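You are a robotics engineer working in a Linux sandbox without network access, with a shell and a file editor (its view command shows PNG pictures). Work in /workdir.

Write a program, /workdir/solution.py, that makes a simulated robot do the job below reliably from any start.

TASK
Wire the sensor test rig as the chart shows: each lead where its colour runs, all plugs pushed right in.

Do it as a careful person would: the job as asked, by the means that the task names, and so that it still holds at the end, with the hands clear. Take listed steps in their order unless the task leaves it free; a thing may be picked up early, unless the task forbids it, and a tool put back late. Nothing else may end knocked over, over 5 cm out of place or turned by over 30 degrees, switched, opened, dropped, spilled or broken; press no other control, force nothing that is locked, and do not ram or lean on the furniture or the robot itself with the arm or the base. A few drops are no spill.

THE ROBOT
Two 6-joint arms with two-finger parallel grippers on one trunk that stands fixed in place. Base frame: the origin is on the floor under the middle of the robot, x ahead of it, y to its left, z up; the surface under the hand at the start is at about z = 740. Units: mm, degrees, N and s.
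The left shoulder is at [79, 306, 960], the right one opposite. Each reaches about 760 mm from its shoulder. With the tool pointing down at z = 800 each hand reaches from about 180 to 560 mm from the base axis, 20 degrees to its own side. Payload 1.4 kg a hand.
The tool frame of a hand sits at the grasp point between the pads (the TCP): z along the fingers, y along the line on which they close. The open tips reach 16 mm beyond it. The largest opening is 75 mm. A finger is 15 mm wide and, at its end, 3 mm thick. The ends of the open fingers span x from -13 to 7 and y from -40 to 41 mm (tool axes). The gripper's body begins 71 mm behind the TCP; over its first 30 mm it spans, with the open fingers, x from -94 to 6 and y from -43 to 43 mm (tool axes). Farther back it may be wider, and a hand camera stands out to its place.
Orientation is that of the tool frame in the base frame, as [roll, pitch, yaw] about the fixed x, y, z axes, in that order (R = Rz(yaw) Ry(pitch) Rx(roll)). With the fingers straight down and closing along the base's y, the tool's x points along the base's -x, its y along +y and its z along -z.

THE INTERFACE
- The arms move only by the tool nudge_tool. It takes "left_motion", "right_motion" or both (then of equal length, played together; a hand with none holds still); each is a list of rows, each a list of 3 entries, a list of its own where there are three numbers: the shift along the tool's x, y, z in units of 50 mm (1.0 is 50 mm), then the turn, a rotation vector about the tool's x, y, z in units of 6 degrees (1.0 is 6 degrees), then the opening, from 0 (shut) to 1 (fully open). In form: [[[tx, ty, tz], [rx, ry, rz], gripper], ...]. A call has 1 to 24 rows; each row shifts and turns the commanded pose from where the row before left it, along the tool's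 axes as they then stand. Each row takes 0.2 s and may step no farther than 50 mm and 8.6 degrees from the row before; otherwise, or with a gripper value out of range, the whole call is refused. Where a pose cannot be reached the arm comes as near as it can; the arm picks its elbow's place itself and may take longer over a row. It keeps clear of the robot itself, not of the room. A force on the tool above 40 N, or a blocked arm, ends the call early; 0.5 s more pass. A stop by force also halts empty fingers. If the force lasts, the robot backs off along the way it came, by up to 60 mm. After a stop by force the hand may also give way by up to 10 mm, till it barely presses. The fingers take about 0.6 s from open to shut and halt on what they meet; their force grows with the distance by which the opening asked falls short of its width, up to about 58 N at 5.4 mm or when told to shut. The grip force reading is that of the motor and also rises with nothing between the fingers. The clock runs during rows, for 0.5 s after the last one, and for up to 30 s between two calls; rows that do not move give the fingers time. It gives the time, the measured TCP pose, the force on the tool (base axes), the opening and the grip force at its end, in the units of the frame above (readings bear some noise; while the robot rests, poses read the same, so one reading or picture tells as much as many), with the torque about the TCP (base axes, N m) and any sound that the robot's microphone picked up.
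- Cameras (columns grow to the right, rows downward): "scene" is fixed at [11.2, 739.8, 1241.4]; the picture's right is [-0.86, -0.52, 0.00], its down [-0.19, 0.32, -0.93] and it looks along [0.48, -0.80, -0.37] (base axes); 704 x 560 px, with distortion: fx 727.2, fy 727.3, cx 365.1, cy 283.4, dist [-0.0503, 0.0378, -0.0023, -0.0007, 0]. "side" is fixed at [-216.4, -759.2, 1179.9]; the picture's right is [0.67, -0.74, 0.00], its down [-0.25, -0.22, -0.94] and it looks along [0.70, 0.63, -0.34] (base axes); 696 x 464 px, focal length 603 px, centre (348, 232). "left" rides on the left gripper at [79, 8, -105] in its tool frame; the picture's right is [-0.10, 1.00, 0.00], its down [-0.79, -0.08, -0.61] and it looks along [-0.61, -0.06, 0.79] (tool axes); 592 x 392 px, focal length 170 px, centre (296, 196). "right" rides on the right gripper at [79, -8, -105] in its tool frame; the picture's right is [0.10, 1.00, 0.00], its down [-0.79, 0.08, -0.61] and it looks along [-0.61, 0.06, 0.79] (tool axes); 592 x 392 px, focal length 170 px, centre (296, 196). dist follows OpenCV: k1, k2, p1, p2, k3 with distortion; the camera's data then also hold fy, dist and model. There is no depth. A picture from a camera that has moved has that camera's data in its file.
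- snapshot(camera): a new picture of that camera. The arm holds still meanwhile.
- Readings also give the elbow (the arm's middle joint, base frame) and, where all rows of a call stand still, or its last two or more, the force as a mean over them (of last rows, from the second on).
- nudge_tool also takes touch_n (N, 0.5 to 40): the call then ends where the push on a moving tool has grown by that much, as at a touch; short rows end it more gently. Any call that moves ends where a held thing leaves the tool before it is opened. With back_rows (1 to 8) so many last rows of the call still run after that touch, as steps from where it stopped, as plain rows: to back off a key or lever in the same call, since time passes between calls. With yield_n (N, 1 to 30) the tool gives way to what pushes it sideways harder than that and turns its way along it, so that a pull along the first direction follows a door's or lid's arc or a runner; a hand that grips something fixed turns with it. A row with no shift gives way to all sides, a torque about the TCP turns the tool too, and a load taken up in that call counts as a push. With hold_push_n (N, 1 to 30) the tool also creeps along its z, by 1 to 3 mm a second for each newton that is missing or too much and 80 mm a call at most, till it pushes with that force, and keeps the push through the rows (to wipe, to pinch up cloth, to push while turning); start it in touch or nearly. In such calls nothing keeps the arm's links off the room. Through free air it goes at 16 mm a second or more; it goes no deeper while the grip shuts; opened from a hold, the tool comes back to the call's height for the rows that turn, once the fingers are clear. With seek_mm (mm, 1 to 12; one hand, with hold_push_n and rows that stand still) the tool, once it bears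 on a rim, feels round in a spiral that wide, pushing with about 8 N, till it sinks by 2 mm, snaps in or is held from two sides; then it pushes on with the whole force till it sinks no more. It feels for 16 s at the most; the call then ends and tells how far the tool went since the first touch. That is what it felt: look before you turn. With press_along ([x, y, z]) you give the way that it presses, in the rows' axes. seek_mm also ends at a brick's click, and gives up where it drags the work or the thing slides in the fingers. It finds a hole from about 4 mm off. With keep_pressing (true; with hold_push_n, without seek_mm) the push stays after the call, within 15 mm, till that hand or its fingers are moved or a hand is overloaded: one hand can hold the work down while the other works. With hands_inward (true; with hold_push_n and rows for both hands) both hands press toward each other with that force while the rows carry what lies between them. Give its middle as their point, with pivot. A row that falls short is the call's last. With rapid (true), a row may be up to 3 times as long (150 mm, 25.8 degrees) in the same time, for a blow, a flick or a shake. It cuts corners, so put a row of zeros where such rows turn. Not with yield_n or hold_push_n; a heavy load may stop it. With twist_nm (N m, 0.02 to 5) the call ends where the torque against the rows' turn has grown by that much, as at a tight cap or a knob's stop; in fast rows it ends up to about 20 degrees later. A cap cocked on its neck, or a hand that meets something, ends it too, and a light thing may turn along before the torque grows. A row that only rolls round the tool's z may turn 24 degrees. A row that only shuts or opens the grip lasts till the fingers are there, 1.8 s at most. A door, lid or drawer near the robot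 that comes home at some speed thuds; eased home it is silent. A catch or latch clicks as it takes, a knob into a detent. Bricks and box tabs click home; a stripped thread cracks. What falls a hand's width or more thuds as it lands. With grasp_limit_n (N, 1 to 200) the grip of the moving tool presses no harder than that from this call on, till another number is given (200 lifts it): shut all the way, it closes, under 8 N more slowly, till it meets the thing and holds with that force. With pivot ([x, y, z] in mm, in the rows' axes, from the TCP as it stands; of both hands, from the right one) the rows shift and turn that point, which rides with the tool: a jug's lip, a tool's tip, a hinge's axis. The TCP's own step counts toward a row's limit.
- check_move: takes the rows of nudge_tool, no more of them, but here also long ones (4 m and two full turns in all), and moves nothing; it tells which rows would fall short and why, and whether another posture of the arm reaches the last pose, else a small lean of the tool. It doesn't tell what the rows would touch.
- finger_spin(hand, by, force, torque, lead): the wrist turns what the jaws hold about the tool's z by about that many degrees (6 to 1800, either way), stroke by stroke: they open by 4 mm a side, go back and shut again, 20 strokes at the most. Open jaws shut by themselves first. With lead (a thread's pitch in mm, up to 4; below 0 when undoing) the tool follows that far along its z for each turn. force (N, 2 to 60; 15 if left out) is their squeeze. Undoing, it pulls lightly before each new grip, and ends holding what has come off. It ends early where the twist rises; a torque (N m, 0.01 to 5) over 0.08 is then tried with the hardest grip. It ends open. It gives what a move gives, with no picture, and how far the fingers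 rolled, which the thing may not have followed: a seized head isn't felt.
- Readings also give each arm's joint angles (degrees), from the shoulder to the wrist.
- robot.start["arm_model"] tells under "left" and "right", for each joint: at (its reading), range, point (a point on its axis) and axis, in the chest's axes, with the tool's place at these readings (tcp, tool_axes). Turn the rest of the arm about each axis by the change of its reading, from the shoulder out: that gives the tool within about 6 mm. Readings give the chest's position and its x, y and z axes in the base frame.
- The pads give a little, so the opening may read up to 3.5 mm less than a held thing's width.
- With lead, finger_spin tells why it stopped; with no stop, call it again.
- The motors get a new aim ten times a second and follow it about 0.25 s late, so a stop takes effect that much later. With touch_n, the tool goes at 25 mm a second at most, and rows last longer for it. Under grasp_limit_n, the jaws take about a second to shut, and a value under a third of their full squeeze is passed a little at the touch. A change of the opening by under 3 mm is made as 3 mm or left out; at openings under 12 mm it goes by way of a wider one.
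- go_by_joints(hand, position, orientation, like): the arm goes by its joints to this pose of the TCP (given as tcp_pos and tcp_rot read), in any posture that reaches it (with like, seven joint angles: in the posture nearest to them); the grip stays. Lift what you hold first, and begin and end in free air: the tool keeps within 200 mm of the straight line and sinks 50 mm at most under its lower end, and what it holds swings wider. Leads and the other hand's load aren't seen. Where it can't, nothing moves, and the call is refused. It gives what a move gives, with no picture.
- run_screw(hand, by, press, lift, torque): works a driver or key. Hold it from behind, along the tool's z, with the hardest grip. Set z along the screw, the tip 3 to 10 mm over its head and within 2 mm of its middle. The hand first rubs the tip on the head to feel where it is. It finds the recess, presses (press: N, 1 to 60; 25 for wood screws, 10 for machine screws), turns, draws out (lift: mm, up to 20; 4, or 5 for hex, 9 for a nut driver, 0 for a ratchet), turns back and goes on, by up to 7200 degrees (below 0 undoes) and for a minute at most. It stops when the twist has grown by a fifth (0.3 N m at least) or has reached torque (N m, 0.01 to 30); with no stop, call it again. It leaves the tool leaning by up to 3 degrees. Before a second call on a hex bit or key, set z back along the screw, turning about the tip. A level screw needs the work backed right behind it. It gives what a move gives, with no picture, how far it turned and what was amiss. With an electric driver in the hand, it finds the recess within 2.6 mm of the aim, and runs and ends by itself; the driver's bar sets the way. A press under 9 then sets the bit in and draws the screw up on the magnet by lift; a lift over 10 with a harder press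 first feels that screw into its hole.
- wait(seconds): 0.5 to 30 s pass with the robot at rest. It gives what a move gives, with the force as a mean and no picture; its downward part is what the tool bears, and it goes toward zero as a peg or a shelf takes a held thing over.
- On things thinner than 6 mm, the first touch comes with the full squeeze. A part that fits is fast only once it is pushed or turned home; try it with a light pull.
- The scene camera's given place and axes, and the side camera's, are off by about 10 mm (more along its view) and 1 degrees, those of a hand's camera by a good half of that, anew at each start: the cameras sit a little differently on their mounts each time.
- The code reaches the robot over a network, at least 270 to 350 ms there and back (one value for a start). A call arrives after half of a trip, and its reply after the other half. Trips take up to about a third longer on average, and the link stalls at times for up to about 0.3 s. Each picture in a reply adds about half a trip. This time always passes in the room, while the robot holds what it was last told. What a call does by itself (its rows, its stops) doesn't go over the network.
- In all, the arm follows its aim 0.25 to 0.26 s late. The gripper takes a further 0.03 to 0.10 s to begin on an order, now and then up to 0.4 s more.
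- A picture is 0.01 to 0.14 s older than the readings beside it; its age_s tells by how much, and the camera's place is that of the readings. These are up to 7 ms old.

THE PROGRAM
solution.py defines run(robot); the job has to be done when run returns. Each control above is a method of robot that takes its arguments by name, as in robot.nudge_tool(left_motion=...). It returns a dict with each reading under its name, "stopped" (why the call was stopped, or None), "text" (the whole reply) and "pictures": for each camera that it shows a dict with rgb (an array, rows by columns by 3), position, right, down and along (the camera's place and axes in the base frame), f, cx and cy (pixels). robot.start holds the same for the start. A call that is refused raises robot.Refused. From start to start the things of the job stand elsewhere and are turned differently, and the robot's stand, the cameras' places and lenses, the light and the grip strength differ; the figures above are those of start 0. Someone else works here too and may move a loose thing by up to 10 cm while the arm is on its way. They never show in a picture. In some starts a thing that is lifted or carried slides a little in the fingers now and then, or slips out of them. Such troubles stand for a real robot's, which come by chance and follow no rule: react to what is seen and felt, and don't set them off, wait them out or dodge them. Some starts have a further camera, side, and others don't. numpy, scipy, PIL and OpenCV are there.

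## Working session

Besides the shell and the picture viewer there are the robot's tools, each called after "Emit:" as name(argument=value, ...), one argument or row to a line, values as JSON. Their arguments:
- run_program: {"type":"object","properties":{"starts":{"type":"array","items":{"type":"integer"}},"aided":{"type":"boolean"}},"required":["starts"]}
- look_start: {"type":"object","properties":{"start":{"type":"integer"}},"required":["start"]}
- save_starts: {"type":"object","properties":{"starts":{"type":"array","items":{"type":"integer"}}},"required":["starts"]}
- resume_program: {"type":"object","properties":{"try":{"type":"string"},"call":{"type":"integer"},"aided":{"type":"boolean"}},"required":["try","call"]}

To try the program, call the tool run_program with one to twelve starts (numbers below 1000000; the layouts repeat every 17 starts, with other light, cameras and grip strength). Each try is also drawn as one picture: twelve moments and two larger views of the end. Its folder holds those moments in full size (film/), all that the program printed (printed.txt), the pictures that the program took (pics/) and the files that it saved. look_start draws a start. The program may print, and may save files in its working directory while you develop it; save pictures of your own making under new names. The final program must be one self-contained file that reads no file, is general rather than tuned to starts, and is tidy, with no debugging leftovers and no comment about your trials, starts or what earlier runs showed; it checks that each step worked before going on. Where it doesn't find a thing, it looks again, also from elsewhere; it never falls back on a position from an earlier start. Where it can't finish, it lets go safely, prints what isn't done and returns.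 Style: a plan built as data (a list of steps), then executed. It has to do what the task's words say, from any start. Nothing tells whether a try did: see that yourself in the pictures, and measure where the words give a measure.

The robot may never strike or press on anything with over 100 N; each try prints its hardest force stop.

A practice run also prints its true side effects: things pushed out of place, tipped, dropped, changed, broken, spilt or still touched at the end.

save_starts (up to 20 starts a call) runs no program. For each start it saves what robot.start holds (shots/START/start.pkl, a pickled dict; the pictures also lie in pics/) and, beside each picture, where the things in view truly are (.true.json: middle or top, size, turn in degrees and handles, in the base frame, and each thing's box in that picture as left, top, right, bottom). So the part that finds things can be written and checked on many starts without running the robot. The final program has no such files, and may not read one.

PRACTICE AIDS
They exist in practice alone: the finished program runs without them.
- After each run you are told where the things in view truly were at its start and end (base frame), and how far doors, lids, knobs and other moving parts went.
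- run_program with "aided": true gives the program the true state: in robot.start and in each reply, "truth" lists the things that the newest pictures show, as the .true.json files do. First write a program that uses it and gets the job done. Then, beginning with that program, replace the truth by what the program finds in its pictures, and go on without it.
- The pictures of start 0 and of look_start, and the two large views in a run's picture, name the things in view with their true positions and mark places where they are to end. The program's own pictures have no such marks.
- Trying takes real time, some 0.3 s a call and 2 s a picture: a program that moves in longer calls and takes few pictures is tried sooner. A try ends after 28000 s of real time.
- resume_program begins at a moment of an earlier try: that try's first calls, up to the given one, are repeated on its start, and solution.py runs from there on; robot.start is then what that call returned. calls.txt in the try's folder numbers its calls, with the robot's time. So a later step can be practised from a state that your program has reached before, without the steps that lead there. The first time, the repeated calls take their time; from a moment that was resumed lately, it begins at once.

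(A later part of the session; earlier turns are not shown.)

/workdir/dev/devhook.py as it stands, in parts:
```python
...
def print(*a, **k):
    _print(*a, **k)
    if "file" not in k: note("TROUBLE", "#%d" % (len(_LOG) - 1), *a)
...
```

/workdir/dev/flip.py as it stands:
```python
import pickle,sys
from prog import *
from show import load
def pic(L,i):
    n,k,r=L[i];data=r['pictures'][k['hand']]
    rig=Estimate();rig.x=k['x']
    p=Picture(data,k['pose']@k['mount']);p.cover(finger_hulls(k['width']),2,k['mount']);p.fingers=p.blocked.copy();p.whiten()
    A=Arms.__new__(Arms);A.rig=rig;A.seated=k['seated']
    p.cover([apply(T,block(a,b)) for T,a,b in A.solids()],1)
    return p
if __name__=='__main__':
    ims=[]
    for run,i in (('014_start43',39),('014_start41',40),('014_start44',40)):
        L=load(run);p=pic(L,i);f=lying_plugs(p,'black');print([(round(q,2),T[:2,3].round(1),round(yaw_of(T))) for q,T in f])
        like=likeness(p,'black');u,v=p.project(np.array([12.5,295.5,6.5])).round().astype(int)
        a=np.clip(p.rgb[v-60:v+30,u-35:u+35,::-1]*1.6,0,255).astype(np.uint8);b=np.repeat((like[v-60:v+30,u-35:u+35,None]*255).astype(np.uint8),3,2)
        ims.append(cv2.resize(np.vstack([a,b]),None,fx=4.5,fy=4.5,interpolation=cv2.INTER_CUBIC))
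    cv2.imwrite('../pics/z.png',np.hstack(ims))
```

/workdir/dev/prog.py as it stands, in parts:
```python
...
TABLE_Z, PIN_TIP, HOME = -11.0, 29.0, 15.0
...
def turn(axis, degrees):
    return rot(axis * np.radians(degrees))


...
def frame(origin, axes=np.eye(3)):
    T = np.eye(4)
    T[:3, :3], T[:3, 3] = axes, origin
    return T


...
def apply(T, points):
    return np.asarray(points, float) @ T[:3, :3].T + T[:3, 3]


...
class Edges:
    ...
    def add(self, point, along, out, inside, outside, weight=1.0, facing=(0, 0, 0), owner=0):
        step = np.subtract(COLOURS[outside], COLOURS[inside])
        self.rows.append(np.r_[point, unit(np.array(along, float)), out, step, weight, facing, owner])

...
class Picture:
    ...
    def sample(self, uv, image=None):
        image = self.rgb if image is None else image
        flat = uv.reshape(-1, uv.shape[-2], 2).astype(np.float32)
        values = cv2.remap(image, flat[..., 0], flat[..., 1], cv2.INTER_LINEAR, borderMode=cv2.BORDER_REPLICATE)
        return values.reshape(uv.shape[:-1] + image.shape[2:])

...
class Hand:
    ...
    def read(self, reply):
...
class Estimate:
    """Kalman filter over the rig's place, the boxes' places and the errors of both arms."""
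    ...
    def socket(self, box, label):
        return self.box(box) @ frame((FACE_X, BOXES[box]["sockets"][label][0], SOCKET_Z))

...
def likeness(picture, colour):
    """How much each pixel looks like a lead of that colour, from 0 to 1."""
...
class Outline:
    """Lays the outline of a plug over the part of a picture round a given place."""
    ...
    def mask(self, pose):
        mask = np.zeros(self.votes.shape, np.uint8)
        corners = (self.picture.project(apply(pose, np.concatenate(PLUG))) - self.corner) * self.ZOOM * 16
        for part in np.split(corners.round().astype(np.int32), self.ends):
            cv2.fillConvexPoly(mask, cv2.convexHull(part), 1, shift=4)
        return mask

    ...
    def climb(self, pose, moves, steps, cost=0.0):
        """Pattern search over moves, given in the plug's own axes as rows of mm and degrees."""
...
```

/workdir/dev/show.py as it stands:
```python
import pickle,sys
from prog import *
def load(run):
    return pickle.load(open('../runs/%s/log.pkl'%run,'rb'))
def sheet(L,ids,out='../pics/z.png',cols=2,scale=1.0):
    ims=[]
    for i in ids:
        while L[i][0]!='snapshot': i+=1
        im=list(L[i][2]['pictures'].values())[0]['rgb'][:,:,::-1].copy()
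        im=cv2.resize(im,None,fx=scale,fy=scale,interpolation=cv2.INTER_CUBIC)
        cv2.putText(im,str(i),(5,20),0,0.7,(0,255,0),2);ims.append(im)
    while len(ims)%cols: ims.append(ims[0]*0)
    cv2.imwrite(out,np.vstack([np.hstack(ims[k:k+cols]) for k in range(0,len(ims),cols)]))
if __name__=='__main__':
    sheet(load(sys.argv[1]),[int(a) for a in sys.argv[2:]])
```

Emit:
run_program(
  starts=[1,2,3,5,8,4],
  aided=true,
)

```text
start 1: the program ran to its end; ended at 591 s after 342 calls; force stops 0; side effects: none; picture: runs/016_start1/film.png
truly, at the start (base frame, mm): red test lead middle [330.0, 179.0, 754.0]; red test plug middle [475.0, 200.0, 757.0], turned 91.0 degrees; red test plug middle [475.0, 160.0, 757.0], turned 91.0 degrees; black test lead middle [331.0, 98.0, 754.0]; black test plug middle [476.0, 120.0, 757.0], turned 91.0 degrees; black test plug middle [476.0, 80.0, 757.0], turned 91.0 degrees; yellow test lead middle [339.0, -452.0, 754.0]; yellow test plug middle [483.0, -430.0, 757.0], turned 91.0 degrees; yellow test plug middle [484.0, -470.0, 757.0], turned 91.0 degrees; blue test lead middle [340.0, -532.0, 754.0]; blue test plug middle [485.0, -510.0, 757.0], turned 91.0 degrees; blue test plug middle [485.0, -550.0, 757.0], turned 91.0 degrees; sensor cradle middle [464.0, -320.0, 800.0], turned -89.0 degrees
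truly, at the end (base frame, mm): red test lead middle [266.0, -100.0, 765.0]; red test plug middle [402.0, -156.0, 783.0], turned 91.0 degrees; red test plug middle [401.0, -71.0, 783.0], turned 91.0 degrees; black test lead middle [300.0, -177.0, 763.0]; black test plug middle [404.0, -320.0, 783.0], turned 90.0 degrees; black test plug middle [400.0, -31.0, 783.0], turned 92.0 degrees; yellow test lead middle [266.0, -251.0, 762.0]; yellow test plug middle [403.0, -280.0, 783.0], turned 90.0 degrees; yellow test plug middle [402.0, -196.0, 783.0], turned 91.0 degrees; blue test lead middle [318.0, -177.0, 772.0]; blue test plug middle [404.0, -360.0, 783.0], turned 90.0 degrees; blue test plug middle [398.0, 9.0, 783.0], turned 92.0 degrees; sensor cradle middle [466.0, -320.0, 800.0], turned -89.0 degrees; grey parts board middle [369.0, -176.0, 768.0], turned -89.0 degrees; current meter middle [464.0, -175.0, 793.0], turned -89.0 degrees
trying again: test drop
trying again: the plug slipped out of the fingers
trying again: test drop
trying again: the plug slipped out of the fingers
trying again: test drop
trying again: the plug slipped out of the fingers
trying again: test drop
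trying again: the plug slipped out of the fingers
trying again: test drop
trying again: the plug slipped out of the fingers
trying again: test drop
trying again: the plug slipped out of the fingers
trying again: no hand gets at the plug
trying again: the fingers didn't shut on the blue plug

start 2: the program ran to its end; ended at 396 s after 244 calls; force stops 0; side effects: none; picture: runs/016_start2/film.png
truly, at the start (base frame, mm): red test lead middle [332.0, 345.0, 754.0]; red test plug middle [477.0, 365.0, 757.0], turned 90.0 degrees; red test plug middle [477.0, 325.0, 757.0], turned 90.0 degrees; black test lead middle [332.0, 265.0, 754.0]; black test plug middle [477.0, 285.0, 757.0], turned 90.0 degrees; black test plug middle [477.0, 245.0, 757.0], turned 90.0 degrees; yellow test lead middle [333.0, -285.0, 754.0]; yellow test plug middle [478.0, -265.0, 757.0], turned 90.0 degrees; yellow test plug middle [478.0, -305.0, 757.0], turned 90.0 degrees; blue test lead middle [332.0, -365.0, 754.0]; blue test plug middle [478.0, -345.0, 757.0], turned 90.0 degrees; blue test plug middle [478.0, -385.0, 757.0], turned 90.0 degrees; sensor cradle middle [460.0, -155.0, 800.0], turned -90.0 degrees; current meter middle [460.0, -10.0, 793.0], turned -90.0 degrees; grey parts board middle [365.0, -10.0, 768.0], turned -90.0 degrees; bench supply middle [460.0, 135.0, 793.0], turned -90.0 degrees
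truly, at the end (base frame, mm): red test lead middle [275.0, 196.0, 761.0]; red test plug middle [381.0, 345.0, 760.0], turned 124.0 degrees; red test plug middle [399.0, 95.0, 783.0], turned 90.0 degrees; black test lead middle [264.0, 192.0, 759.0]; black test plug middle [399.0, 135.0, 783.0], turned 90.0 degrees; black test plug middle [402.0, 210.0, 757.0], turned 92.0 degrees; yellow test lead middle [310.0, -229.0, 758.0]; yellow test plug middle [399.0, -115.0, 783.0], turned 90.0 degrees; yellow test plug middle [481.0, -306.0, 757.0], turned 76.0 degrees; blue test lead middle [251.0, -221.0, 759.0]; blue test plug middle [379.0, -180.0, 758.0], turned 103.0 degrees; blue test plug middle [399.0, -195.0, 783.0], turned 90.0 degrees; sensor cradle middle [461.0, -155.0, 800.0], turned -90.0 degrees; bench supply middle [461.0, 135.0, 793.0], turned -90.0 degrees
trying again: test drop
trying again: the plug slipped out of the fingers
trying again: no hand gets at the plug
trying again: no hand gets at the plug
trying again: no hand gets at the plug
trying again: no hand gets at the plug
trying again: no hand gets at the plug
trying again: no hand gets at the plug
trying again: no hand gets at the plug
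trying again: no hand gets at the plug
trying again: no hand gets at the plug
trying again: no hand gets at the plug
trying again: no hand gets at the plug
trying again: test drop
trying again: the plug slipped out of the fingers
connect failed: the left hand didn't get there: out of reach
connect failed: the left hand didn't get there: out of reach
connect failed: the left hand didn't get there: out of reach
trying again: test drop
trying again: the plug slipped out of the fingers
connect failed: the left hand didn't get there: out of reach
trying again: no hand gets at the plug
connect failed: the left hand didn't get there: out of reach
connect failed: the right hand didn't get there: out of reach
trying again: test drop
trying again: the plug slipped out of the fingers
connect failed: the left hand didn't get there: out of reach
connect failed: the left hand didn't get there: out of reach
not done: the black plug isn't in cradle 0V
not done: the yellow plug isn't in meter OUT
not done: the blue plug isn't in supply WAKE
not done: the red plug isn't in meter IN

start 3: the program ran to its end; ended at 644 s after 379 calls; force stops 0; side effects: none; picture: runs/016_start3/film.png
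truly, at the start (base frame, mm): red test lead middle [382.0, 395.0, 754.0]; red test plug middle [527.0, 415.0, 757.0], turned 90.0 degrees; red test plug middle [527.0, 375.0, 757.0], turned 90.0 degrees; black test lead middle [382.0, 315.0, 754.0]; black test plug middle [527.0, 335.0, 757.0], turned 90.0 degrees; black test plug middle [527.0, 295.0, 757.0], turned 90.0 degrees; yellow test lead middle [383.0, -235.0, 754.0]; yellow test plug middle [528.0, -215.0, 757.0], turned 90.0 degrees; yellow test plug middle [528.0, -255.0, 757.0], turned 90.0 degrees; blue test lead middle [382.0, -315.0, 754.0]; blue test plug middle [528.0, -295.0, 757.0], turned 90.0 degrees; blue test plug middle [528.0, -335.0, 757.0], turned 90.0 degrees; bench supply middle [510.0, 185.0, 793.0], turned -90.0 degrees
truly, at the end (base frame, mm): red test lead middle [317.0, 124.0, 764.0]; red test plug middle [450.0, 60.0, 783.0], turned 90.0 degrees; red test plug middle [449.0, 145.0, 783.0], turned 90.0 degrees; black test lead middle [348.0, 41.0, 764.0]; black test plug middle [449.0, -104.0, 783.0], turned 89.0 degrees; black test plug middle [449.0, 185.0, 783.0], turned 91.0 degrees; yellow test lead middle [317.0, -45.0, 764.0]; yellow test plug middle [450.0, -64.0, 783.0], turned 90.0 degrees; yellow test plug middle [450.0, 20.0, 783.0], turned 90.0 degrees; blue test lead middle [319.0, -207.0, 759.0]; blue test plug middle [436.0, -141.0, 757.0], turned 124.0 degrees; blue test plug middle [450.0, -144.0, 783.0], turned 90.0 degrees; bench supply middle [512.0, 185.0, 793.0], turned -90.0 degrees; sensor cradle middle [512.0, -104.0, 800.0], turned -90.0 degrees
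trying again: test drop
trying again: the plug slipped out of the fingers
trying again: test drop
trying again: the plug slipped out of the fingers
trying again: test drop
trying again: the plug slipped out of the fingers
trying again: test drop
trying again: the plug slipped out of the fingers
trying again: no hand gets at the plug
trying again: no hand gets at the plug
trying again: no hand gets at the plug
trying again: no hand gets at the plug
trying again: no hand gets at the plug
trying again: no hand gets at the plug
trying again: no hand gets at the plug
trying again: no hand gets at the plug
trying again: no hand gets at the plug
trying again: no hand gets at the plug
trying again: no hand gets at the plug
trying again: test drop
trying again: the plug slipped out of the fingers
trying again: test drop
trying again: the plug slipped out of the fingers
trying again: no hand gets at the plug
trying again: no hand gets at the plug
trying again: no hand gets at the plug
trying again: no hand gets at the plug
trying again: no hand gets at the plug
trying again: no hand gets at the plug
not done: the blue plug isn't in supply WAKE

start 5: the program ran to its end; ended at 175 s after 105 calls; force stops 0; side effects: none; picture: runs/016_start5/film.png
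truly, at the start (base frame, mm): red test lead middle [275.0, 331.0, 754.0]; red test plug middle [420.0, 353.0, 757.0], turned 91.0 degrees; red test plug middle [421.0, 313.0, 757.0], turned 91.0 degrees; black test lead middle [277.0, 251.0, 754.0]; black test plug middle [421.0, 273.0, 757.0], turned 91.0 degrees; black test plug middle [422.0, 233.0, 757.0], turned 91.0 degrees; yellow test lead middle [286.0, -299.0, 754.0]; yellow test plug middle [431.0, -277.0, 757.0], turned 91.0 degrees; yellow test plug middle [432.0, -317.0, 757.0], turned 91.0 degrees; blue test lead middle [288.0, -379.0, 754.0]; blue test plug middle [432.0, -357.0, 757.0], turned 91.0 degrees; blue test plug middle [433.0, -397.0, 757.0], turned 91.0 degrees; sensor cradle middle [412.0, -167.0, 800.0], turned -89.0 degrees; bench supply middle [407.0, 123.0, 793.0], turned -89.0 degrees; current meter middle [409.0, -22.0, 793.0], turned -89.0 degrees; grey parts board middle [314.0, -24.0, 768.0], turned -89.0 degrees
truly, at the end (base frame, mm): red test lead middle [262.0, 219.0, 760.0]; red test plug middle [418.0, 351.0, 757.0], turned 125.0 degrees; red test plug middle [346.0, 82.0, 783.0], turned 91.0 degrees; black test lead middle [195.0, 151.0, 757.0]; black test plug middle [329.0, 155.0, 757.0], turned 73.0 degrees; black test plug middle [345.0, 122.0, 783.0], turned 91.0 degrees; yellow test lead middle [286.0, -299.0, 754.0]; yellow test plug middle [431.0, -277.0, 757.0], turned 91.0 degrees; yellow test plug middle [432.0, -317.0, 757.0], turned 91.0 degrees; blue test lead middle [288.0, -379.0, 754.0]; blue test plug middle [432.0, -357.0, 757.0], turned 91.0 degrees; blue test plug middle [433.0, -397.0, 757.0], turned 91.0 degrees; sensor cradle middle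 [412.0, -167.0, 800.0], turned -89.0 degrees; bench supply middle [408.0, 123.0, 793.0], turned -89.0 degrees
trying again: test drop
trying again: the plug slipped out of the fingers
connect failed: the left hand didn't get there: out of reach
connect failed: the left hand didn't get there: out of reach
connect failed: the left hand didn't get there: out of reach
connect failed: the left hand didn't get there: out of reach
connect failed: the left hand didn't get there: out of reach
connect failed: the left hand didn't get there: out of reach
connect failed: the left hand didn't get there: out of reach
connect failed: the left hand didn't get there: out of reach
connect failed: the left hand didn't get there: out of reach
connect failed: the left hand didn't get there: out of reach
connect failed: the left hand didn't get there: out of reach
connect failed: the left hand didn't get there: out of reach
trying again: test drop
trying again: the plug slipped out of the fingers
connect failed: the left hand didn't get there: out of reach
not done: the black plug isn't in cradle 0V
not done: the yellow plug isn't in cradle +3V
not done: the yellow plug isn't in meter OUT
not done: the blue plug isn't in cradle WAKE
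not done: the blue plug isn't in supply WAKE
not done: the red plug isn't in meter IN

start 8: the program ran to its end; ended at 828 s after 489 calls; force stops 1, the hardest at 40 N; side effects: none; picture: runs/016_start8/film.png
truly, at the start (base frame, mm): red test lead middle [425.0, 281.0, 754.0]; red test plug middle [570.0, 303.0, 757.0], turned 91.0 degrees; red test plug middle [570.0, 263.0, 757.0], turned 91.0 degrees; black test lead middle [426.0, 201.0, 754.0]; black test plug middle [571.0, 223.0, 757.0], turned 91.0 degrees; black test plug middle [572.0, 183.0, 757.0], turned 91.0 degrees; yellow test lead middle [436.0, -349.0, 754.0]; yellow test plug middle [580.0, -327.0, 757.0], turned 91.0 degrees; yellow test plug middle [581.0, -367.0, 757.0], turned 91.0 degrees; blue test lead middle [437.0, -429.0, 754.0]; blue test plug middle [582.0, -407.0, 757.0], turned 91.0 degrees; blue test plug middle [582.0, -447.0, 757.0], turned 91.0 degrees
truly, at the end (base frame, mm): red test lead middle [349.0, 58.0, 761.0]; red test plug middle [496.0, 32.0, 783.0], turned 91.0 degrees; red test plug middle [478.0, 21.0, 760.0], turned 75.0 degrees; black test lead middle [398.0, -73.0, 763.0]; black test plug middle [500.0, -217.0, 783.0], turned 90.0 degrees; black test plug middle [496.0, 72.0, 783.0], turned 91.0 degrees; yellow test lead middle [357.0, -227.0, 759.0]; yellow test plug middle [487.0, -234.0, 757.0], turned 108.0 degrees; yellow test plug middle [500.0, -178.0, 783.0], turned 91.0 degrees; blue test lead middle [409.0, -75.0, 770.0]; blue test plug middle [501.0, -257.0, 783.0], turned 90.0 degrees; blue test plug middle [495.0, 112.0, 783.0], turned 92.0 degrees; sensor cradle middle [563.0, -217.0, 800.0], turned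 -89.0 degrees
trying again: test drop
trying again: the plug slipped out of the fingers
trying again: test drop
trying again: the plug slipped out of the fingers
trying again: test drop
trying again: the plug slipped out of the fingers
trying again: no hand gets at the plug
trying again: no hand gets at the plug
trying again: no hand gets at the plug
trying again: no hand gets at the plug
trying again: no hand gets at the plug
trying again: no hand gets at the plug
trying again: no hand gets at the plug
trying again: no hand gets at the plug
trying again: no hand gets at the plug
trying again: no hand gets at the plug
trying again: no hand gets at the plug
trying again: test drop
trying again: the plug slipped out of the fingers
trying again: test drop
trying again: the plug slipped out of the fingers
trying again: test drop
trying again: the plug slipped out of the fingers
trying again: no hand gets at the plug
trying again: no hand gets at the plug
trying again: no hand gets at the plug
trying again: no hand gets at the plug
trying again: no hand gets at the plug
trying again: no hand gets at the plug
trying again: no hand gets at the plug
trying again: no hand gets at the plug
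trying again: no hand gets at the plug
trying again: no hand gets at the plug
trying again: no hand gets at the plug
trying again: no hand gets at the plug
trying again: no hand gets at the plug
trying again: no hand gets at the plug
trying again: no hand gets at the plug
trying again: no hand gets at the plug
trying again: no hand gets at the plug
trying again: no hand gets at the plug
not done: the yellow plug isn't in meter OUT
not done: the red plug isn't in meter IN

start 4: the program ran to its end; ended at 531 s after 298 calls; force stops 1, the hardest at 40 N; side effects: none; picture: runs/016_start4/film.png
truly, at the start (base frame, mm): red test lead middle [333.0, 262.0, 754.0]; red test plug middle [478.0, 282.0, 757.0], turned 90.0 degrees; red test plug middle [478.0, 242.0, 757.0], turned 90.0 degrees; black test lead middle [333.0, 182.0, 754.0]; black test plug middle [478.0, 202.0, 757.0], turned 90.0 degrees; black test plug middle [478.0, 162.0, 757.0], turned 90.0 degrees; yellow test lead middle [334.0, -368.0, 754.0]; yellow test plug middle [479.0, -348.0, 757.0], turned 90.0 degrees; yellow test plug middle [479.0, -388.0, 757.0], turned 90.0 degrees; blue test lead middle [334.0, -448.0, 754.0]; blue test plug middle [479.0, -428.0, 757.0], turned 90.0 degrees; blue test plug middle [479.0, -468.0, 757.0], turned 90.0 degrees; sensor cradle middle [462.0, -238.0, 800.0], turned -90.0 degrees; grey parts board middle [366.0, -93.0, 768.0], turned -90.0 degrees; current meter middle [461.0, -93.0, 793.0], turned -90.0 degrees; bench supply middle [461.0, 52.0, 793.0], turned -90.0 degrees
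truly, at the end (base frame, mm): red test lead middle [268.0, -7.0, 763.0]; red test plug middle [400.0, -72.0, 783.0], turned 89.0 degrees; red test plug middle [400.0, 12.0, 783.0], turned 90.0 degrees; black test lead middle [299.0, -94.0, 763.0]; black test plug middle [401.0, -238.0, 783.0], turned 89.0 degrees; black test plug middle [400.0, 52.0, 783.0], turned 91.0 degrees; yellow test lead middle [287.0, -116.0, 763.0]; yellow test plug middle [401.0, -198.0, 783.0], turned 90.0 degrees; yellow test plug middle [394.0, -100.0, 758.0], turned 138.0 degrees; blue test lead middle [305.0, -95.0, 772.0]; blue test plug middle [401.0, -278.0, 783.0], turned 90.0 degrees; blue test plug middle [400.0, 92.0, 783.0], turned 90.0 degrees; sensor cradle middle [463.0, -238.0, 800.0], turned -90.0 degrees; grey parts board middle [367.0, -93.0, 768.0], turned -90.0 degrees; current meter middle [463.0, -93.0, 793.0], turned -90.0 degrees
trying again: test drop
trying again: the plug slipped out of the fingers
trying again: test drop
trying again: the plug slipped out of the fingers
trying again: test drop
trying again: the plug slipped out of the fingers
trying again: test drop
trying again: the plug slipped out of the fingers
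connect failed: the left hand didn't get there: out of reach
connect failed: the left hand didn't get there: out of reach
connect failed: the left hand didn't get there: out of reach
trying again: test drop
trying again: the plug slipped out of the fingers
connect failed: the left hand didn't get there: out of reach
trying again: test drop
trying again: the plug slipped out of the fingers
not done: the yellow plug isn't in meter OUT
```

```bash
cd /workdir/runs; for s in 2 5 4; do echo == $s; grep -B7 -A3 -m1 "out of reach" 016_start$s/notes.txt | cut -c1-330; done
```

```text
== 2
#100 picked [-11.3 0.0 9.4]
#101 DROPPED at [3.7 -298.0 60.6]
TROUBLE #101 trying again: test drop
#102   go right 1 [2.3 -298.0 73.6] err [-1.4 0.0 -1.4] 0.1 F [0.0 -0.3 -2.6] w 0.0 
#103   go right 2 [-133.8 -23.7 143.3] err [1.2 -3.4 3.3] 0.7 F [-4.1 -5.3 -1.8] w 0.0 
TROUBLE #103 trying again: the plug slipped out of the fingers
#105   go right 1 [-135.6 -24.3 145.0] err [-1.6 -1.5 -3.2] 0.6 F [-0.7 -1.1 -2.4] w 29.0 
   #107 nudge_tool {} stopped: None | left hand out of reach, approached as far as the arm can: row 5 (row 5: the arm would meet the robot's body; short by 23.0 mm and 1.0 degrees)
!!! connect the left hand didn't get there: out of reach
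TROUBLE #107 connect failed: the left hand didn't get there: out of reach
   #108 nudge_tool {} stopped: None | left hand out of reach, approached as far as the arm can: row 1 (row 1: the arm would meet the robot's body; short by 33.0 mm and 0.0 degrees)
== 5
#45   go left 2 [-122.7 177.4 85.0] err [-0.0 -2.1 0.5] 0.3 F [-2.4 4.4 0.5] w 11.8 
#46 DROPPED at [-123.1 177.8 85.6]
TROUBLE #46 trying again: test drop
#47   go left 1 [-123.4 177.9 90.4] err [-0.3 0.2 -0.1] 0.1 F [0.3 0.2 -2.1] w 0.0 
#48   go left 2 [-133.2 26.8 141.6] err [1.8 0.3 1.6] 0.4 F [-2.2 3.6 -0.5] w 0.0 
TROUBLE #48 trying again: the plug slipped out of the fingers
#50   go left 1 [-134.5 26.7 145.4] err [-0.3 0.3 -1.3] 0.3 F [0.6 1.2 -3.1] w 29.1 
   #51 nudge_tool {} stopped: None | left hand out of reach, approached as far as the arm can: row 7 (row 7: the arm would meet the robot's body; short by 13.0 mm and 0.0 degrees)
!!! connect the left hand didn't get there: out of reach
TROUBLE #51 connect failed: the left hand didn't get there: out of reach
   #52 nudge_tool {} stopped: None | left hand out of reach, approached as far as the arm can: row 1 (row 1: the arm would meet the robot's body; short by 31.0 mm and 0.0 degrees)
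== 4
#141   go right 2 [-112.9 -19.8 85.0] err [-1.0 0.0 1.0] 0.7 F [-0.3 -0.8 -1.6] w 12.0 
#142 DROPPED at [-113.0 -19.8 85.1]
TROUBLE #142 trying again: test drop
#143   go right 1 [-113.4 -20.5 87.8] err [-0.4 -0.7 -2.2] 0.1 F [-0.2 -0.1 -3.1] w 0.0 
#144   go right 1 [-135.0 -20.1 141.1] err [-0.0 -0.3 1.1] 0.3 F [-4.7 -4.2 -2.1] w 0.0 
TROUBLE #144 trying again: the plug slipped out of the fingers
#146   go right 1 [-134.2 -20.3 146.2] err [0.9 -0.2 0.1] 0.3 F [-1.1 -0.1 -1.9] w 29.0 
   #148 nudge_tool {} stopped: None | left hand out of reach, approached as far as the arm can: row 5 (row 5: the arm would meet the robot's body; short by 15.0 mm and 1.0 degrees) stops so far: 1, the hardest at 40 N
!!! connect the left hand didn't get there: out of reach
TROUBLE #148 connect failed: the left hand didn't get there: out of reach
   #149 nudge_tool {} stopped: None | left hand out of reach, approached as far as the arm can: row 2 (row 2: the arm would meet the robot's body; short by 29.0 mm and 0.0 degrees) stops so far: 1, the hardest at 40 N
```

```bash
cd /workdir/runs; for s in 1 2 3 4 5 8; do echo == $s; awk '/DROPPED/{print; n=1} /FIND/&&n{print; n=0} /stopped in/{print}' 016_start$s/notes.txt | cut -c1-200; done
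```

```text
== 1
#24 DROPPED at [-75.9 256.7 77.1]
#30 FIND black [('[-31.2 251.6]', 22), ('[12.0 295.5]', 0)] true [('[17.2 295.2 6.0]', 91.0, 90), ('[-27.3 252.8 6.0]', 114.0, 90)]
#67 DROPPED at [-0.3 293.6 54.2]
#76 FIND black [('[9.0 291.0]', 4)] true [('[13.7 290.5 6.0]', 95.0, 90)]
#112 DROPPED at [-90.4 -257.8 80.6]
#118 FIND yellow [('[-37.5 -251.7]', -24), ('[14.8 -294.8]', 0)] true [('[-38.5 -253.8 6.0]', 63.0, 90), ('[14.6 -295.0 6.0]', 91.0, 90)]
#150 DROPPED at [-112.0 -19.5 88.0]
#164 FIND yellow [('[-83.6 -10.1]', 38)] true [('[-83.7 -6.8 7.0]', 124.0, 86)]
#205 DROPPED at [-122.9 -323.9 87.7]
#211 FIND blue [('[-63.3 -321.8]', -30), ('[14.8 -375.0]', 1)] true [('[-64.5 -323.4 7.0]', 59.0, 90), ('[13.3 -375.3 6.0]', 92.0, 90)]
#246 DROPPED at [-94.6 185.6 40.7]
#254 FIND blue [('[-78.3 180.2]', 36)] true [('[-79.1 188.0 9.0]', 130.0, 90)]
== 2
#25 DROPPED at [-117.0 224.7 88.3]
#31 FIND black [('[-60.2 217.8]', 13), ('[13.8 295.0]', 0)] true [('[13.9 295.3 6.0]', 90.0, 90), ('[-60.4 218.6 7.0]', 109.0, 90)]
#101 DROPPED at [3.7 -298.0 60.6]
#111 FIND red [('[14.8 334.5]', 0), ('[15.2 374.8]', 1)] true [('[11.3 374.4 6.0]', 90.0, 90), ('[11.9 334.4 6.0]', 90.0, 90)]
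#142 DROPPED at [-122.9 313.8 86.3]
#157 FIND black [('[-60.5 215.7]', 17), ('[10.8 294.0]', 4)] true [('[12.6 294.8 6.0]', 91.0, 90), ('[-61.4 216.8 6.0]', 109.0, 90)]
#206 DROPPED at [-109.8 -186.6 83.6]
#212 FIND blue [('[13.2 -374.8]', 0)] true [('[-71.4 -171.7 6.0]', 126.0, 90), ('[23.9 -375.1 6.0]', 90.0, 90)]
== 3
#46 DROPPED at [-123.3 230.7 84.0]
#52 FIND black [('[-89.5 239.2]', 4)] true [('[-88.9 238.0 6.0]', 90.0, 90)]
#84 DROPPED at [1.8 -257.6 59.0]
#90 FIND yellow [('[16.2 -255.0]', 2), ('[14.5 -296.0]', -1)] true [('[17.9 -255.3 6.0]', 90.0, 90), ('[17.8 -295.3 6.0]', 90.0, 90)]
#122 DROPPED at [-111.4 -51.6 87.7]
#139 FIND yellow [('[-76.7 -40.7]', 34)] true [('[-77.0 -39.2 8.0]', 119.0, 84)]
#184 DROPPED at [-109.2 -184.8 84.9]
#190 FIND blue [('[-80.2 -167.6]', 34), ('[14.0 -374.8]', 0)] true [('[-79.6 -165.7 7.0]', 124.0, 90), ('[14.5 -375.6 6.0]', 90.0, 90)]
#263 DROPPED at [-74.0 368.9 76.2]
#271 FIND red [('[-56.5 376.9]', 41)] true [('[-52.2 379.4 6.0]', 131.0, 90)]
#315 DROPPED at [-98.8 -183.9 46.4]
#321 FIND blue [('[13.0 -374.8]', -3)] true [('[-76.8 -176.5 7.0]', 102.0, 90), ('[14.5 -375.2 6.0]', 88.0, 90)]
== 4
#24 DROPPED at [-67.0 256.8 78.5]
#30 FIND black [('[-23.9 248.9]', 22), ('[13.5 295.2]', 0)] true [('[13.6 295.1 6.0]', 90.0, 90), ('[-24.0 248.8 6.0]', 112.0, 90)]
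#61 DROPPED at [0.5 296.7 59.5]
#73 FIND black [('[11.5 294.8]', 9)] true [('[14.4 296.5 6.0]', 97.0, 90)]
#105 DROPPED at [-118.6 -248.5 88.5]
#111 FIND yellow [('[-65.4 -267.5]', -40), ('[15.0 -295.0]', -1)] true [('[-59.9 -270.8 6.0]', 49.0, 90), ('[20.5 -294.5 6.0]', 90.0, 90)]
   #128 nudge_tool {} stopped: stopped in row 5 (right hand): the force on the tool passed its limit at 40 N (the readings are from after the stop); the commanded pose is now the measured one | heard:
#142 DROPPED at [-113.0 -19.8 85.1]
#152 FIND red [('[13.8 335.2]', 0), ('[13.2 375.0]', 1)] true [('[7.8 375.4 6.0]', 90.0, 90), ('[8.7 335.4 6.0]', 90.0, 90)]
#188 DROPPED at [-67.6 371.6 76.1]
#196 FIND red [('[-49.0 378.8]', 40)] true [('[-55.4 380.1 6.0]', 130.0, 90)]
#245 DROPPED at [-92.7 -184.3 42.1]
#251 FIND blue [('[-76.6 -179.5]', 24), ('[13.8 -374.5]', 0)] true [('[-71.1 -180.2 7.0]', 114.0, 90), ('[23.7 -374.4 6.0]', 90.0, 90)]
== 5
#46 DROPPED at [-123.1 177.8 85.6]
#66 FIND red [('[15.2 335.0]', 0), ('[14.8 374.8]', 0)] true [('[18.2 375.6 6.0]', 91.0, 90), ('[18.4 335.6 6.0]', 91.0, 90)]
#96 DROPPED at [-6.6 369.4 59.8]
== 8
#25 DROPPED at [-74.2 257.9 75.5]
#31 FIND black [('[-28.8 255.2]', 26), ('[14.2 295.8]', 0)] true [('[16.9 295.6 6.0]', 91.0, 90), ('[-26.5 256.1 6.0]', 115.0, 90)]
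#69 DROPPED at [0.2 294.9 53.0]
#75 FIND black [('[7.8 295.5]', 4)] true [('[12.0 294.8 6.0]', 96.0, 90)]
#110 DROPPED at [-118.8 -179.1 88.0]
#116 FIND yellow [('[-77.8 -160.0]', 4), ('[16.0 -294.5]', 0)] true [('[-74.8 -161.6 6.0]', 93.0, 90), ('[20.3 -294.2 6.0]', 91.0, 90)]
#185 DROPPED at [-105.7 182.1 90.7]
#193 FIND blue [('[-95.5 162.5]', 89)] true [('[-106.1 170.9 12.0]', 159.0, 72)]
#230 DROPPED at [-148.6 158.0 64.1]
#237 FIND blue [('[-142.5 146.0]', 100)] true [('[-148.8 152.5 9.0]', -177.0, 78)]
   #271 nudge_tool {} stopped: stopped in row 7 (right hand): the force on the tool passed its limit at 40 N (the readings are from after the stop); the commanded pose is now the measured one | stops 
#300 DROPPED at [-93.0 106.0 41.9]
#306 FIND red [('[9.8 373.2]', 14)] true [('[11.4 376.1 6.0]', 105.0, 90), ('[-78.8 93.5 9.0]', 68.0, 75)]
```

```bash
cd /workdir/runs; grep -B9 -A6 "#128 nudge" 016_start4/notes.txt | cut -c1-170; echo; grep -B12 -A5 "#271 nudge" 016_start8/notes.txt | cut -c1-170; cd ../dev; python3 - <<'E'
import glob,pickle,re,numpy as np
from prog import *
seen=set()
for d in sorted(glob.glob('../runs/01[0146]_*')):
    L=pickle.load(open(d+'/log.pkl','rb'))
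    for i,(n,k,r) in enumerate(L):
        if n=='nudge_tool' and 'out of reach' in r['text']:
            h=list(k)[0].split('_')[0];why=re.search(r'\(row \d+: ([^;]*)',r['text']).group(1)
            key=(d,tuple(np.round(np.array(r[h+'_tcp_pos'])/20)))
            if key in seen: continue
            seen.add(key)
            T=frame(r[h+'_tcp_pos'],Rotation.from_euler('xyz',r[h+'_tcp_rot'],degrees=True).as_matrix())
            print(d[8:],i,h,np.round(r[h+'_tcp_pos']),np.round(r[h+'_tcp_rot']),'cam',apply(T,(79,0,-105)).round(),np.round(r[h+'_joint angles']),why[-22:])
E
```

```text
#119 picked [-9.4 0.0 10.8]
#120   go right 2 [-109.3 -106.6 85.3] err [0.7 -1.7 1.1] 0.6 F [-5.8 -2.8 0.5] w 12.0 
#121 look right  0.85 140 [-0.8 0.2 -0.7] [-0.2 -0.1 0.3] nose None true-held [2.7 -2.2 1.0] yaw 90.0 tilt 90 
#122   go right 1 [-97.7 -103.1 43.4] err [2.3 1.7 1.2] 0.4 F [-0.2 1.1 2.7] w 12.0 
#123   approach -6 [0.0 0.0] [-8.4 -0.3 -1.7] [0.0 0.0 -0.1] F [-4.1 -0.8 1.2] w 12.0
#124 look right  0.85 130 [1.1 -1.0 -0.4] [-0.1 0.1 -0.2] nose None true-held [3.0 -1.3 1.7] yaw 90.0 tilt 90 
#125   approach -6 [0.0 0.0] [-7.5 -0.1 -0.7] [0.4 0.0 -0.0] F [-4.1 -1.0 0.0] w 12.0
#126   approach 1 [0.0 0.0] [0.7 1.0 0.3] [0.0 -0.2 0.3] F [-4.5 -0.6 -0.4] w 12.0
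#127 FEEL ('cradle', '+3V') [11.1 -1.2 0.5] [-0.1 -0.6 -0.0] F [-9.6 -1.1 1.1] w 12.0 elbow 138 roll 0
   #128 nudge_tool {} stopped: stopped in row 5 (right hand): the force on the tool passed its limit at 40 N (the readings are from after the stop); the commanded pose is
#128   press 21 [14.4 -0.1 -1.1] [-0.3 -0.1 0.2] F [0.5 1.1 -0.6] w 12.0 snap
#128 HOME ('cradle', '+3V') clock 222.2
#130   go right 1 [-74.8 -106.6 86.0] err [0.9 -2.6 -0.8] 0.8 F [0.0 -0.8 -4.8] w 24.0 
#131   go right 3 [-27.7 -296.9 87.0] err [2.3 -1.9 2.0] 0.6 F [-7.2 1.4 0.9] w 29.0 
#132 look right  0.81 48 [-1.0 0.4 0.8] [0.2 0.2 -0.2] 
     plugs yellow [('0.79', '[13.2 -295.2]', -1)]

#259 FEEL ('supply', 'WAKE') [11.4 -3.3 2.5] [-0.2 -0.5 -0.5] F [-13.7 -5.1 1.7] w 12.1 elbow 80 roll 24
#260   press 21 [9.7 -1.3 1.0] [-1.0 0.7 0.4] F [-3.0 -0.2 2.7] w 12.1 
#260 NOSNAP ('supply', 'WAKE') clock 459.4
#262   go right 1 [-79.0 164.2 77.4] err [2.1 -0.1 -8.8] 0.8 F [2.0 3.7 -0.9] w 23.9 
#263   go right 1 [-80.9 168.2 66.7] err [-0.2 -1.3 -1.6] 0.7 F [6.2 4.0 -0.9] w 23.9 
#264 look right  0.84 99 [0.1 0.7 0.3] [0.1 0.1 0.1] 
#264 SEATED blue ('supply', 'WAKE') -0.5
#265   go right 1 [-72.7 176.2 62.9] err [0.9 0.8 8.2] 1.2 F [-4.2 -4.6 -0.3] w 23.9 
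#266   go right 1 [-72.7 176.1 56.0] err [0.8 0.7 1.4] 0.2 F [-4.3 -4.6 1.6] w 23.9 
#267   go right 1 [-73.0 179.9 39.3] err [-1.4 -1.6 -1.7] 0.6 F [-3.8 -4.8 1.8] w 23.9 
#268   go right 1 [-70.5 182.5 41.6] err [1.0 1.0 0.7] 0.2 F [-6.9 -7.7 1.9] w 23.9 
#270   press 21 [19.5 0.6 0.4] [-0.1 -0.7 -0.6] F [-1.2 -1.0 0.0] w 12.1 
   #271 nudge_tool {} stopped: stopped in row 7 (right hand): the force on the tool passed its limit at 40 N (the readings are from after the stop); the commanded pose is
#271   press 22 [20.3 -0.9 0.8] [-0.2 0.2 -1.6] F [-1.4 0.8 -1.1] w 12.1 
#271 NOSNAP ('supply', 'WAKE') clock 477.7
#273   go right 1 [-64.2 160.8 79.4] err [5.4 -3.3 -4.1] 1.1 F [3.8 5.3 -1.4] w 23.9 
#273 RETAKEN False tilt 37
#274   go right 1 [-78.6 166.9 69.0] err [1.5 -2.5 0.7] 0.7 F [1.8 1.8 1.4] w 23.9 
011_start24 189 left [310. -34. 900.] [-178.   43.  133.] cam [224.  63. 924.] [ 54.   9.   0. 122.   6.  92.   5.] pose from this posture
011_start24 344 left [257. 313. 920.] [-179.   23.  180.] cam [143. 316. 985.] [ -5. -29.   0. 140.  46.  87.  -5.]  meet the robot's body
011_start24 385 right [299. -89. 784.] [-161.   18. -176.] cam [192. -62. 855.] [ 49.  32.   0. 112.  38. 116.  49.]  meet the robot's body
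011_start24 425 left [253. 310. 931.] [-180.   24.  179.] cam [138. 311. 995.] [ -4. -31.   0. 139.  48.  88.  -4.]  meet the robot's body
011_start30 116 right [ 313. -171.  773.] [177.  22. 175.] cam [ 200. -168.  840.] [ 28.  14.   0. 144.   2.  99.  30.]  meet the robot's body
011_start30 208 right [ 194. -224.  832.] [180.  22. 146.] cam [ 100. -160.  899.] [ 38. -23.   0. 157.  38. 111.  71.]  meet the robot's body
011_start30 225 right [ 295. -100.  775.] [-168.   21.  158.] cam [201. -38. 843.] [ 46.  30.   0. 116.  38. 114.  71.]  meet the robot's body
011_start30 377 right [ 266. -308.  908.] [178.  23. 178.] cam [ 153. -308.  974.] [ -4. -25.   0. 141.  42.  87.  -2.]  meet the robot's body
014_start41 60 right [ 300. -306.  787.] [174.  21. 179.] cam [ 188. -314.  856.] [ -6.   4.   0. 151.   4.  83.  -4.]  meet the robot's body
016_start2 107 left [248. 336. 851.] [-179.   20. -178.] cam [138. 335. 923.] [-13. -20.   0. 151.  30.  85. -10.]  meet the robot's body
016_start2 147 left [255. 268. 846.] [-180.   19. -178.] cam [146. 264. 919.] [ 10. -17.   0. 151.  28.  94.  11.]  meet the robot's body
016_start2 179 left [255. 312. 837.] [-179.   21. -178.] cam [143. 309. 907.] [ -4. -18.   0. 154.  23.  88.  -2.]  meet the robot's body
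016_start2 193 right [ 264. -272.  909.] [175.  23. 176.] cam [ 150. -274.  973.] [  5. -27.   0. 142.  41.  88.   8.]  meet the robot's body
016_start4 148 left [267. 305. 885.] [179.  20. 180.] cam [157. 303. 957.] [ -1. -20.   0. 143.  38.  91.  -1.]  meet the robot's body
016_start4 150 left [268. 306. 894.] [ 179.   22. -180.] cam [156. 304. 962.] [ -1. -23.   0. 143.  38.  91.  -1.]  meet the robot's body
016_start4 229 left [263. 311. 893.] [-180.   20. -180.] cam [153. 311. 965.] [ -3. -22.   0. 142.  40.  89.  -3.]  meet the robot's body
016_start5 51 left [212. 219. 859.] [179.  20. 179.] cam [101. 219. 930.] [ 32. -26.   0. 152.  37. 101.  29.]  meet the robot's body
016_start5 60 left [252. 242. 856.] [178.  22. 179.] cam [140. 241. 925.] [ 20. -20.   0. 150.  30.  98.  18.]  meet the robot's body
```

```bash
cd /workdir/dev; python3 - <<'E'
import glob,pickle,re,numpy as np
L=pickle.load(open('../runs/016_start8/log.pkl','rb'))
for i in range(255,290):
    n,k,r=L[i]
    t=[(np.round(t['centre'],1).tolist(),t.get('yaw'),t.get('tilt')) for t in r.get('truth') or [] if t['name']=='blue test plug' and t['centre'][1]>0]
    b=[t['centre'] for t in r.get('truth') or [] if 'supply' in t['name']]
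    if r.get('heard') or (n=='snapshot'): print(i,n,r.get('heard'),t,b)
# snaps heard outside pushes
for d in sorted(glob.glob('../runs/01[146]_*')):
    L=pickle.load(open(d+'/log.pkl','rb'));N=open(d+'/notes.txt').read()
    P={int(m) for m in re.findall(r'#(\d+)   press',N)}
    o=[(i,r['heard']) for i,(n,k,r) in enumerate(L) if r.get('heard') and i not in P]
    if o: print(d[8:],o[:8])
E
sed -n '/^#274 /,/^#290 /p' ../runs/016_start8/notes.txt | cut -c1-130
```

```text
256 snapshot None [([472.0, 111.0, 786.0], 92.0, 82)] [[558.0, 73.0, 793.0]]
264 snapshot None [([486.0, 110.0, 784.0], 95.0, 89)] [[558.0, 73.0, 793.0]]
275 snapshot None [([489.0, 111.0, 783.0], 93.0, 90)] [[558.0, 73.0, 793.0]]
281 nudge_tool snap [([495.0, 112.0, 782.0], 91.0, 91)] [[558.0, 73.0, 793.0]]
287 snapshot None [([495.0, 112.0, 783.0], 92.0, 90)] [[558.0, 73.0, 793.0]]
289 snapshot None [([495.0, 112.0, 783.0], 92.0, 90)] [[558.0, 73.0, 793.0]]
011_start24 [(186, 'snap')]
016_start3 [(184, 'thud')]
#274   go right 1 [-78.6 166.9 69.0] err [1.5 -2.5 0.7] 0.7 F [1.8 1.8 1.4] w 23.9 
#275 look right  0.82 96 [-0.2 -0.2 0.7] [-0.0 -0.0 -0.0] 
#275 SEATED blue ('supply', 'WAKE') 4.0
#276   go right 1 [-78.1 174.3 59.9] err [0.4 -1.0 5.3] 0.3 F [-3.3 -3.5 2.0] w 23.9 
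#277   go right 1 [-77.1 176.2 55.3] err [1.4 0.8 0.7] 0.2 F [-2.9 -3.0 0.3] w 23.9 
#278   go right 1 [-77.4 181.2 39.9] err [-0.9 -0.3 -1.0] 0.4 F [-3.8 -5.2 1.5] w 23.9 
#280   press 21 [10.7 0.9 -0.4] [-0.2 -0.1 -0.0] F [-2.4 -2.6 0.2] w 12.1 
#281   press 22 [15.7 0.4 -0.6] [-0.7 -0.8 -0.8] F [2.9 2.1 2.4] w 12.1 snap
#281 HOME ('supply', 'WAKE') clock 497.6
#283   go right 1 [-79.8 165.3 75.3] err [-2.6 -1.4 -5.8] 0.9 F [5.7 6.0 -3.0] w 24.2 
#283 RETAKEN True tilt 37
#284   go right 1 [-102.5 164.8 159.3] err [-2.6 -0.5 -0.7] 0.4 F [0.9 0.8 -3.3] w 24.2 
#286   go left 1 [-30.3 340.7 80.2] err [-0.6 5.7 -4.8] 0.4 F [-10.2 2.3 0.1] w 28.8 
#287 look left  0.69 32 [-1.9 -0.5 0.9] [-0.1 0.2 0.1] 
     plugs red [('0.79', '[9.0 335.2]', 0), ('0.76', '[8.5 375.2]', 0)]
#287 FIND red [('[9.0 335.2]', 0), ('[8.5 375.2]', 0)] true [('[11.7 377.0 6.0]', 91.0, 90), ('[11.5 336.0 6.0]', 91.0, 90)]
#287 CHOOSE left tilt 31 True cpu 0.0
#288   go left 1 [-6.5 335.1 46.7] err [-1.0 -0.2 -1.1] 0.8 F [-4.8 0.3 2.8] w 28.8 
#289 SEEK
#289 look left  0.49 15 [0.4 0.2 0.6] [0.1 -0.2 -0.1] 
     plugs red [('0.74', '[10.5 335.2]', 1), ('0.73', '[11.0 374.5]', -1)]
#290   go left 1 [-0.8 335.6 30.4] err [-0.8 0.5 -0.4] 0.5 F [-4.7 0.8 1.3] w 28.8 
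```

```bash
cd /workdir/dev; cat > gap.py <<'E'
import pickle,sys
from prog import *
from show import load
from flip import pic
def case(run,i,sock):
    L=load(run);p=pic(L,i);k=L[i][1];rig=Estimate();rig.x=k['x'];colour,roll=k['seated'][sock]
    p.blocked=p.fingers
    home=rig.socket(*sock)@frame((HOME-PIN_TIP,0,0),turn(X,roll))
    return p,colour,home
if __name__=='__main__':
    ims=[]
    for run,i,sock in (('016_start8',264,('supply','WAKE')),('016_start8',275,('supply','WAKE')),('014_start44',66,('cradle','0V')),('014_start44',95,('cradle','+3V'))):
        p,colour,home=case(run,i,sock);o=Outline(p,likeness(p,colour),home[:3,3])
        print([int(o.climb(home@frame((-g,0,0)),[(0,.3,0,0,0,0)],(3,1))[0]) for g in range(-4,15,2)])
        steps=np.arange(o.like.shape[0])/4;uv=o.corner+np.stack(np.meshgrid(steps,steps),-1)
        a=np.clip(p.sample(uv)[...,::-1]*1.3,0,255).astype(np.uint8).copy();b=np.repeat((o.like[...,None]*255).astype(np.uint8),3,2).copy()
        for g,c in ((0,(0,255,0)),(8,(0,0,255))):
            cv2.drawContours(b,cv2.findContours(o.mask(home@frame((-g,0,0))),cv2.RETR_EXTERNAL,1)[0],-1,c,1)
        ims.append(cv2.resize(np.vstack([a,b]),(380,760)))
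    cv2.imwrite('../pics/z.png',np.hstack(ims))
E
python3 gap.py
```

```text
[109, 112, 114, 115, 115, 108, 98, 88, 77, 67]
[126, 129, 132, 137, 140, 134, 124, 114, 103, 92]
[125, 125, 125, 128, 131, 125, 116, 114, 103, 95]
[77, 87, 98, 113, 129, 139, 133, 119, 106, 97]
```

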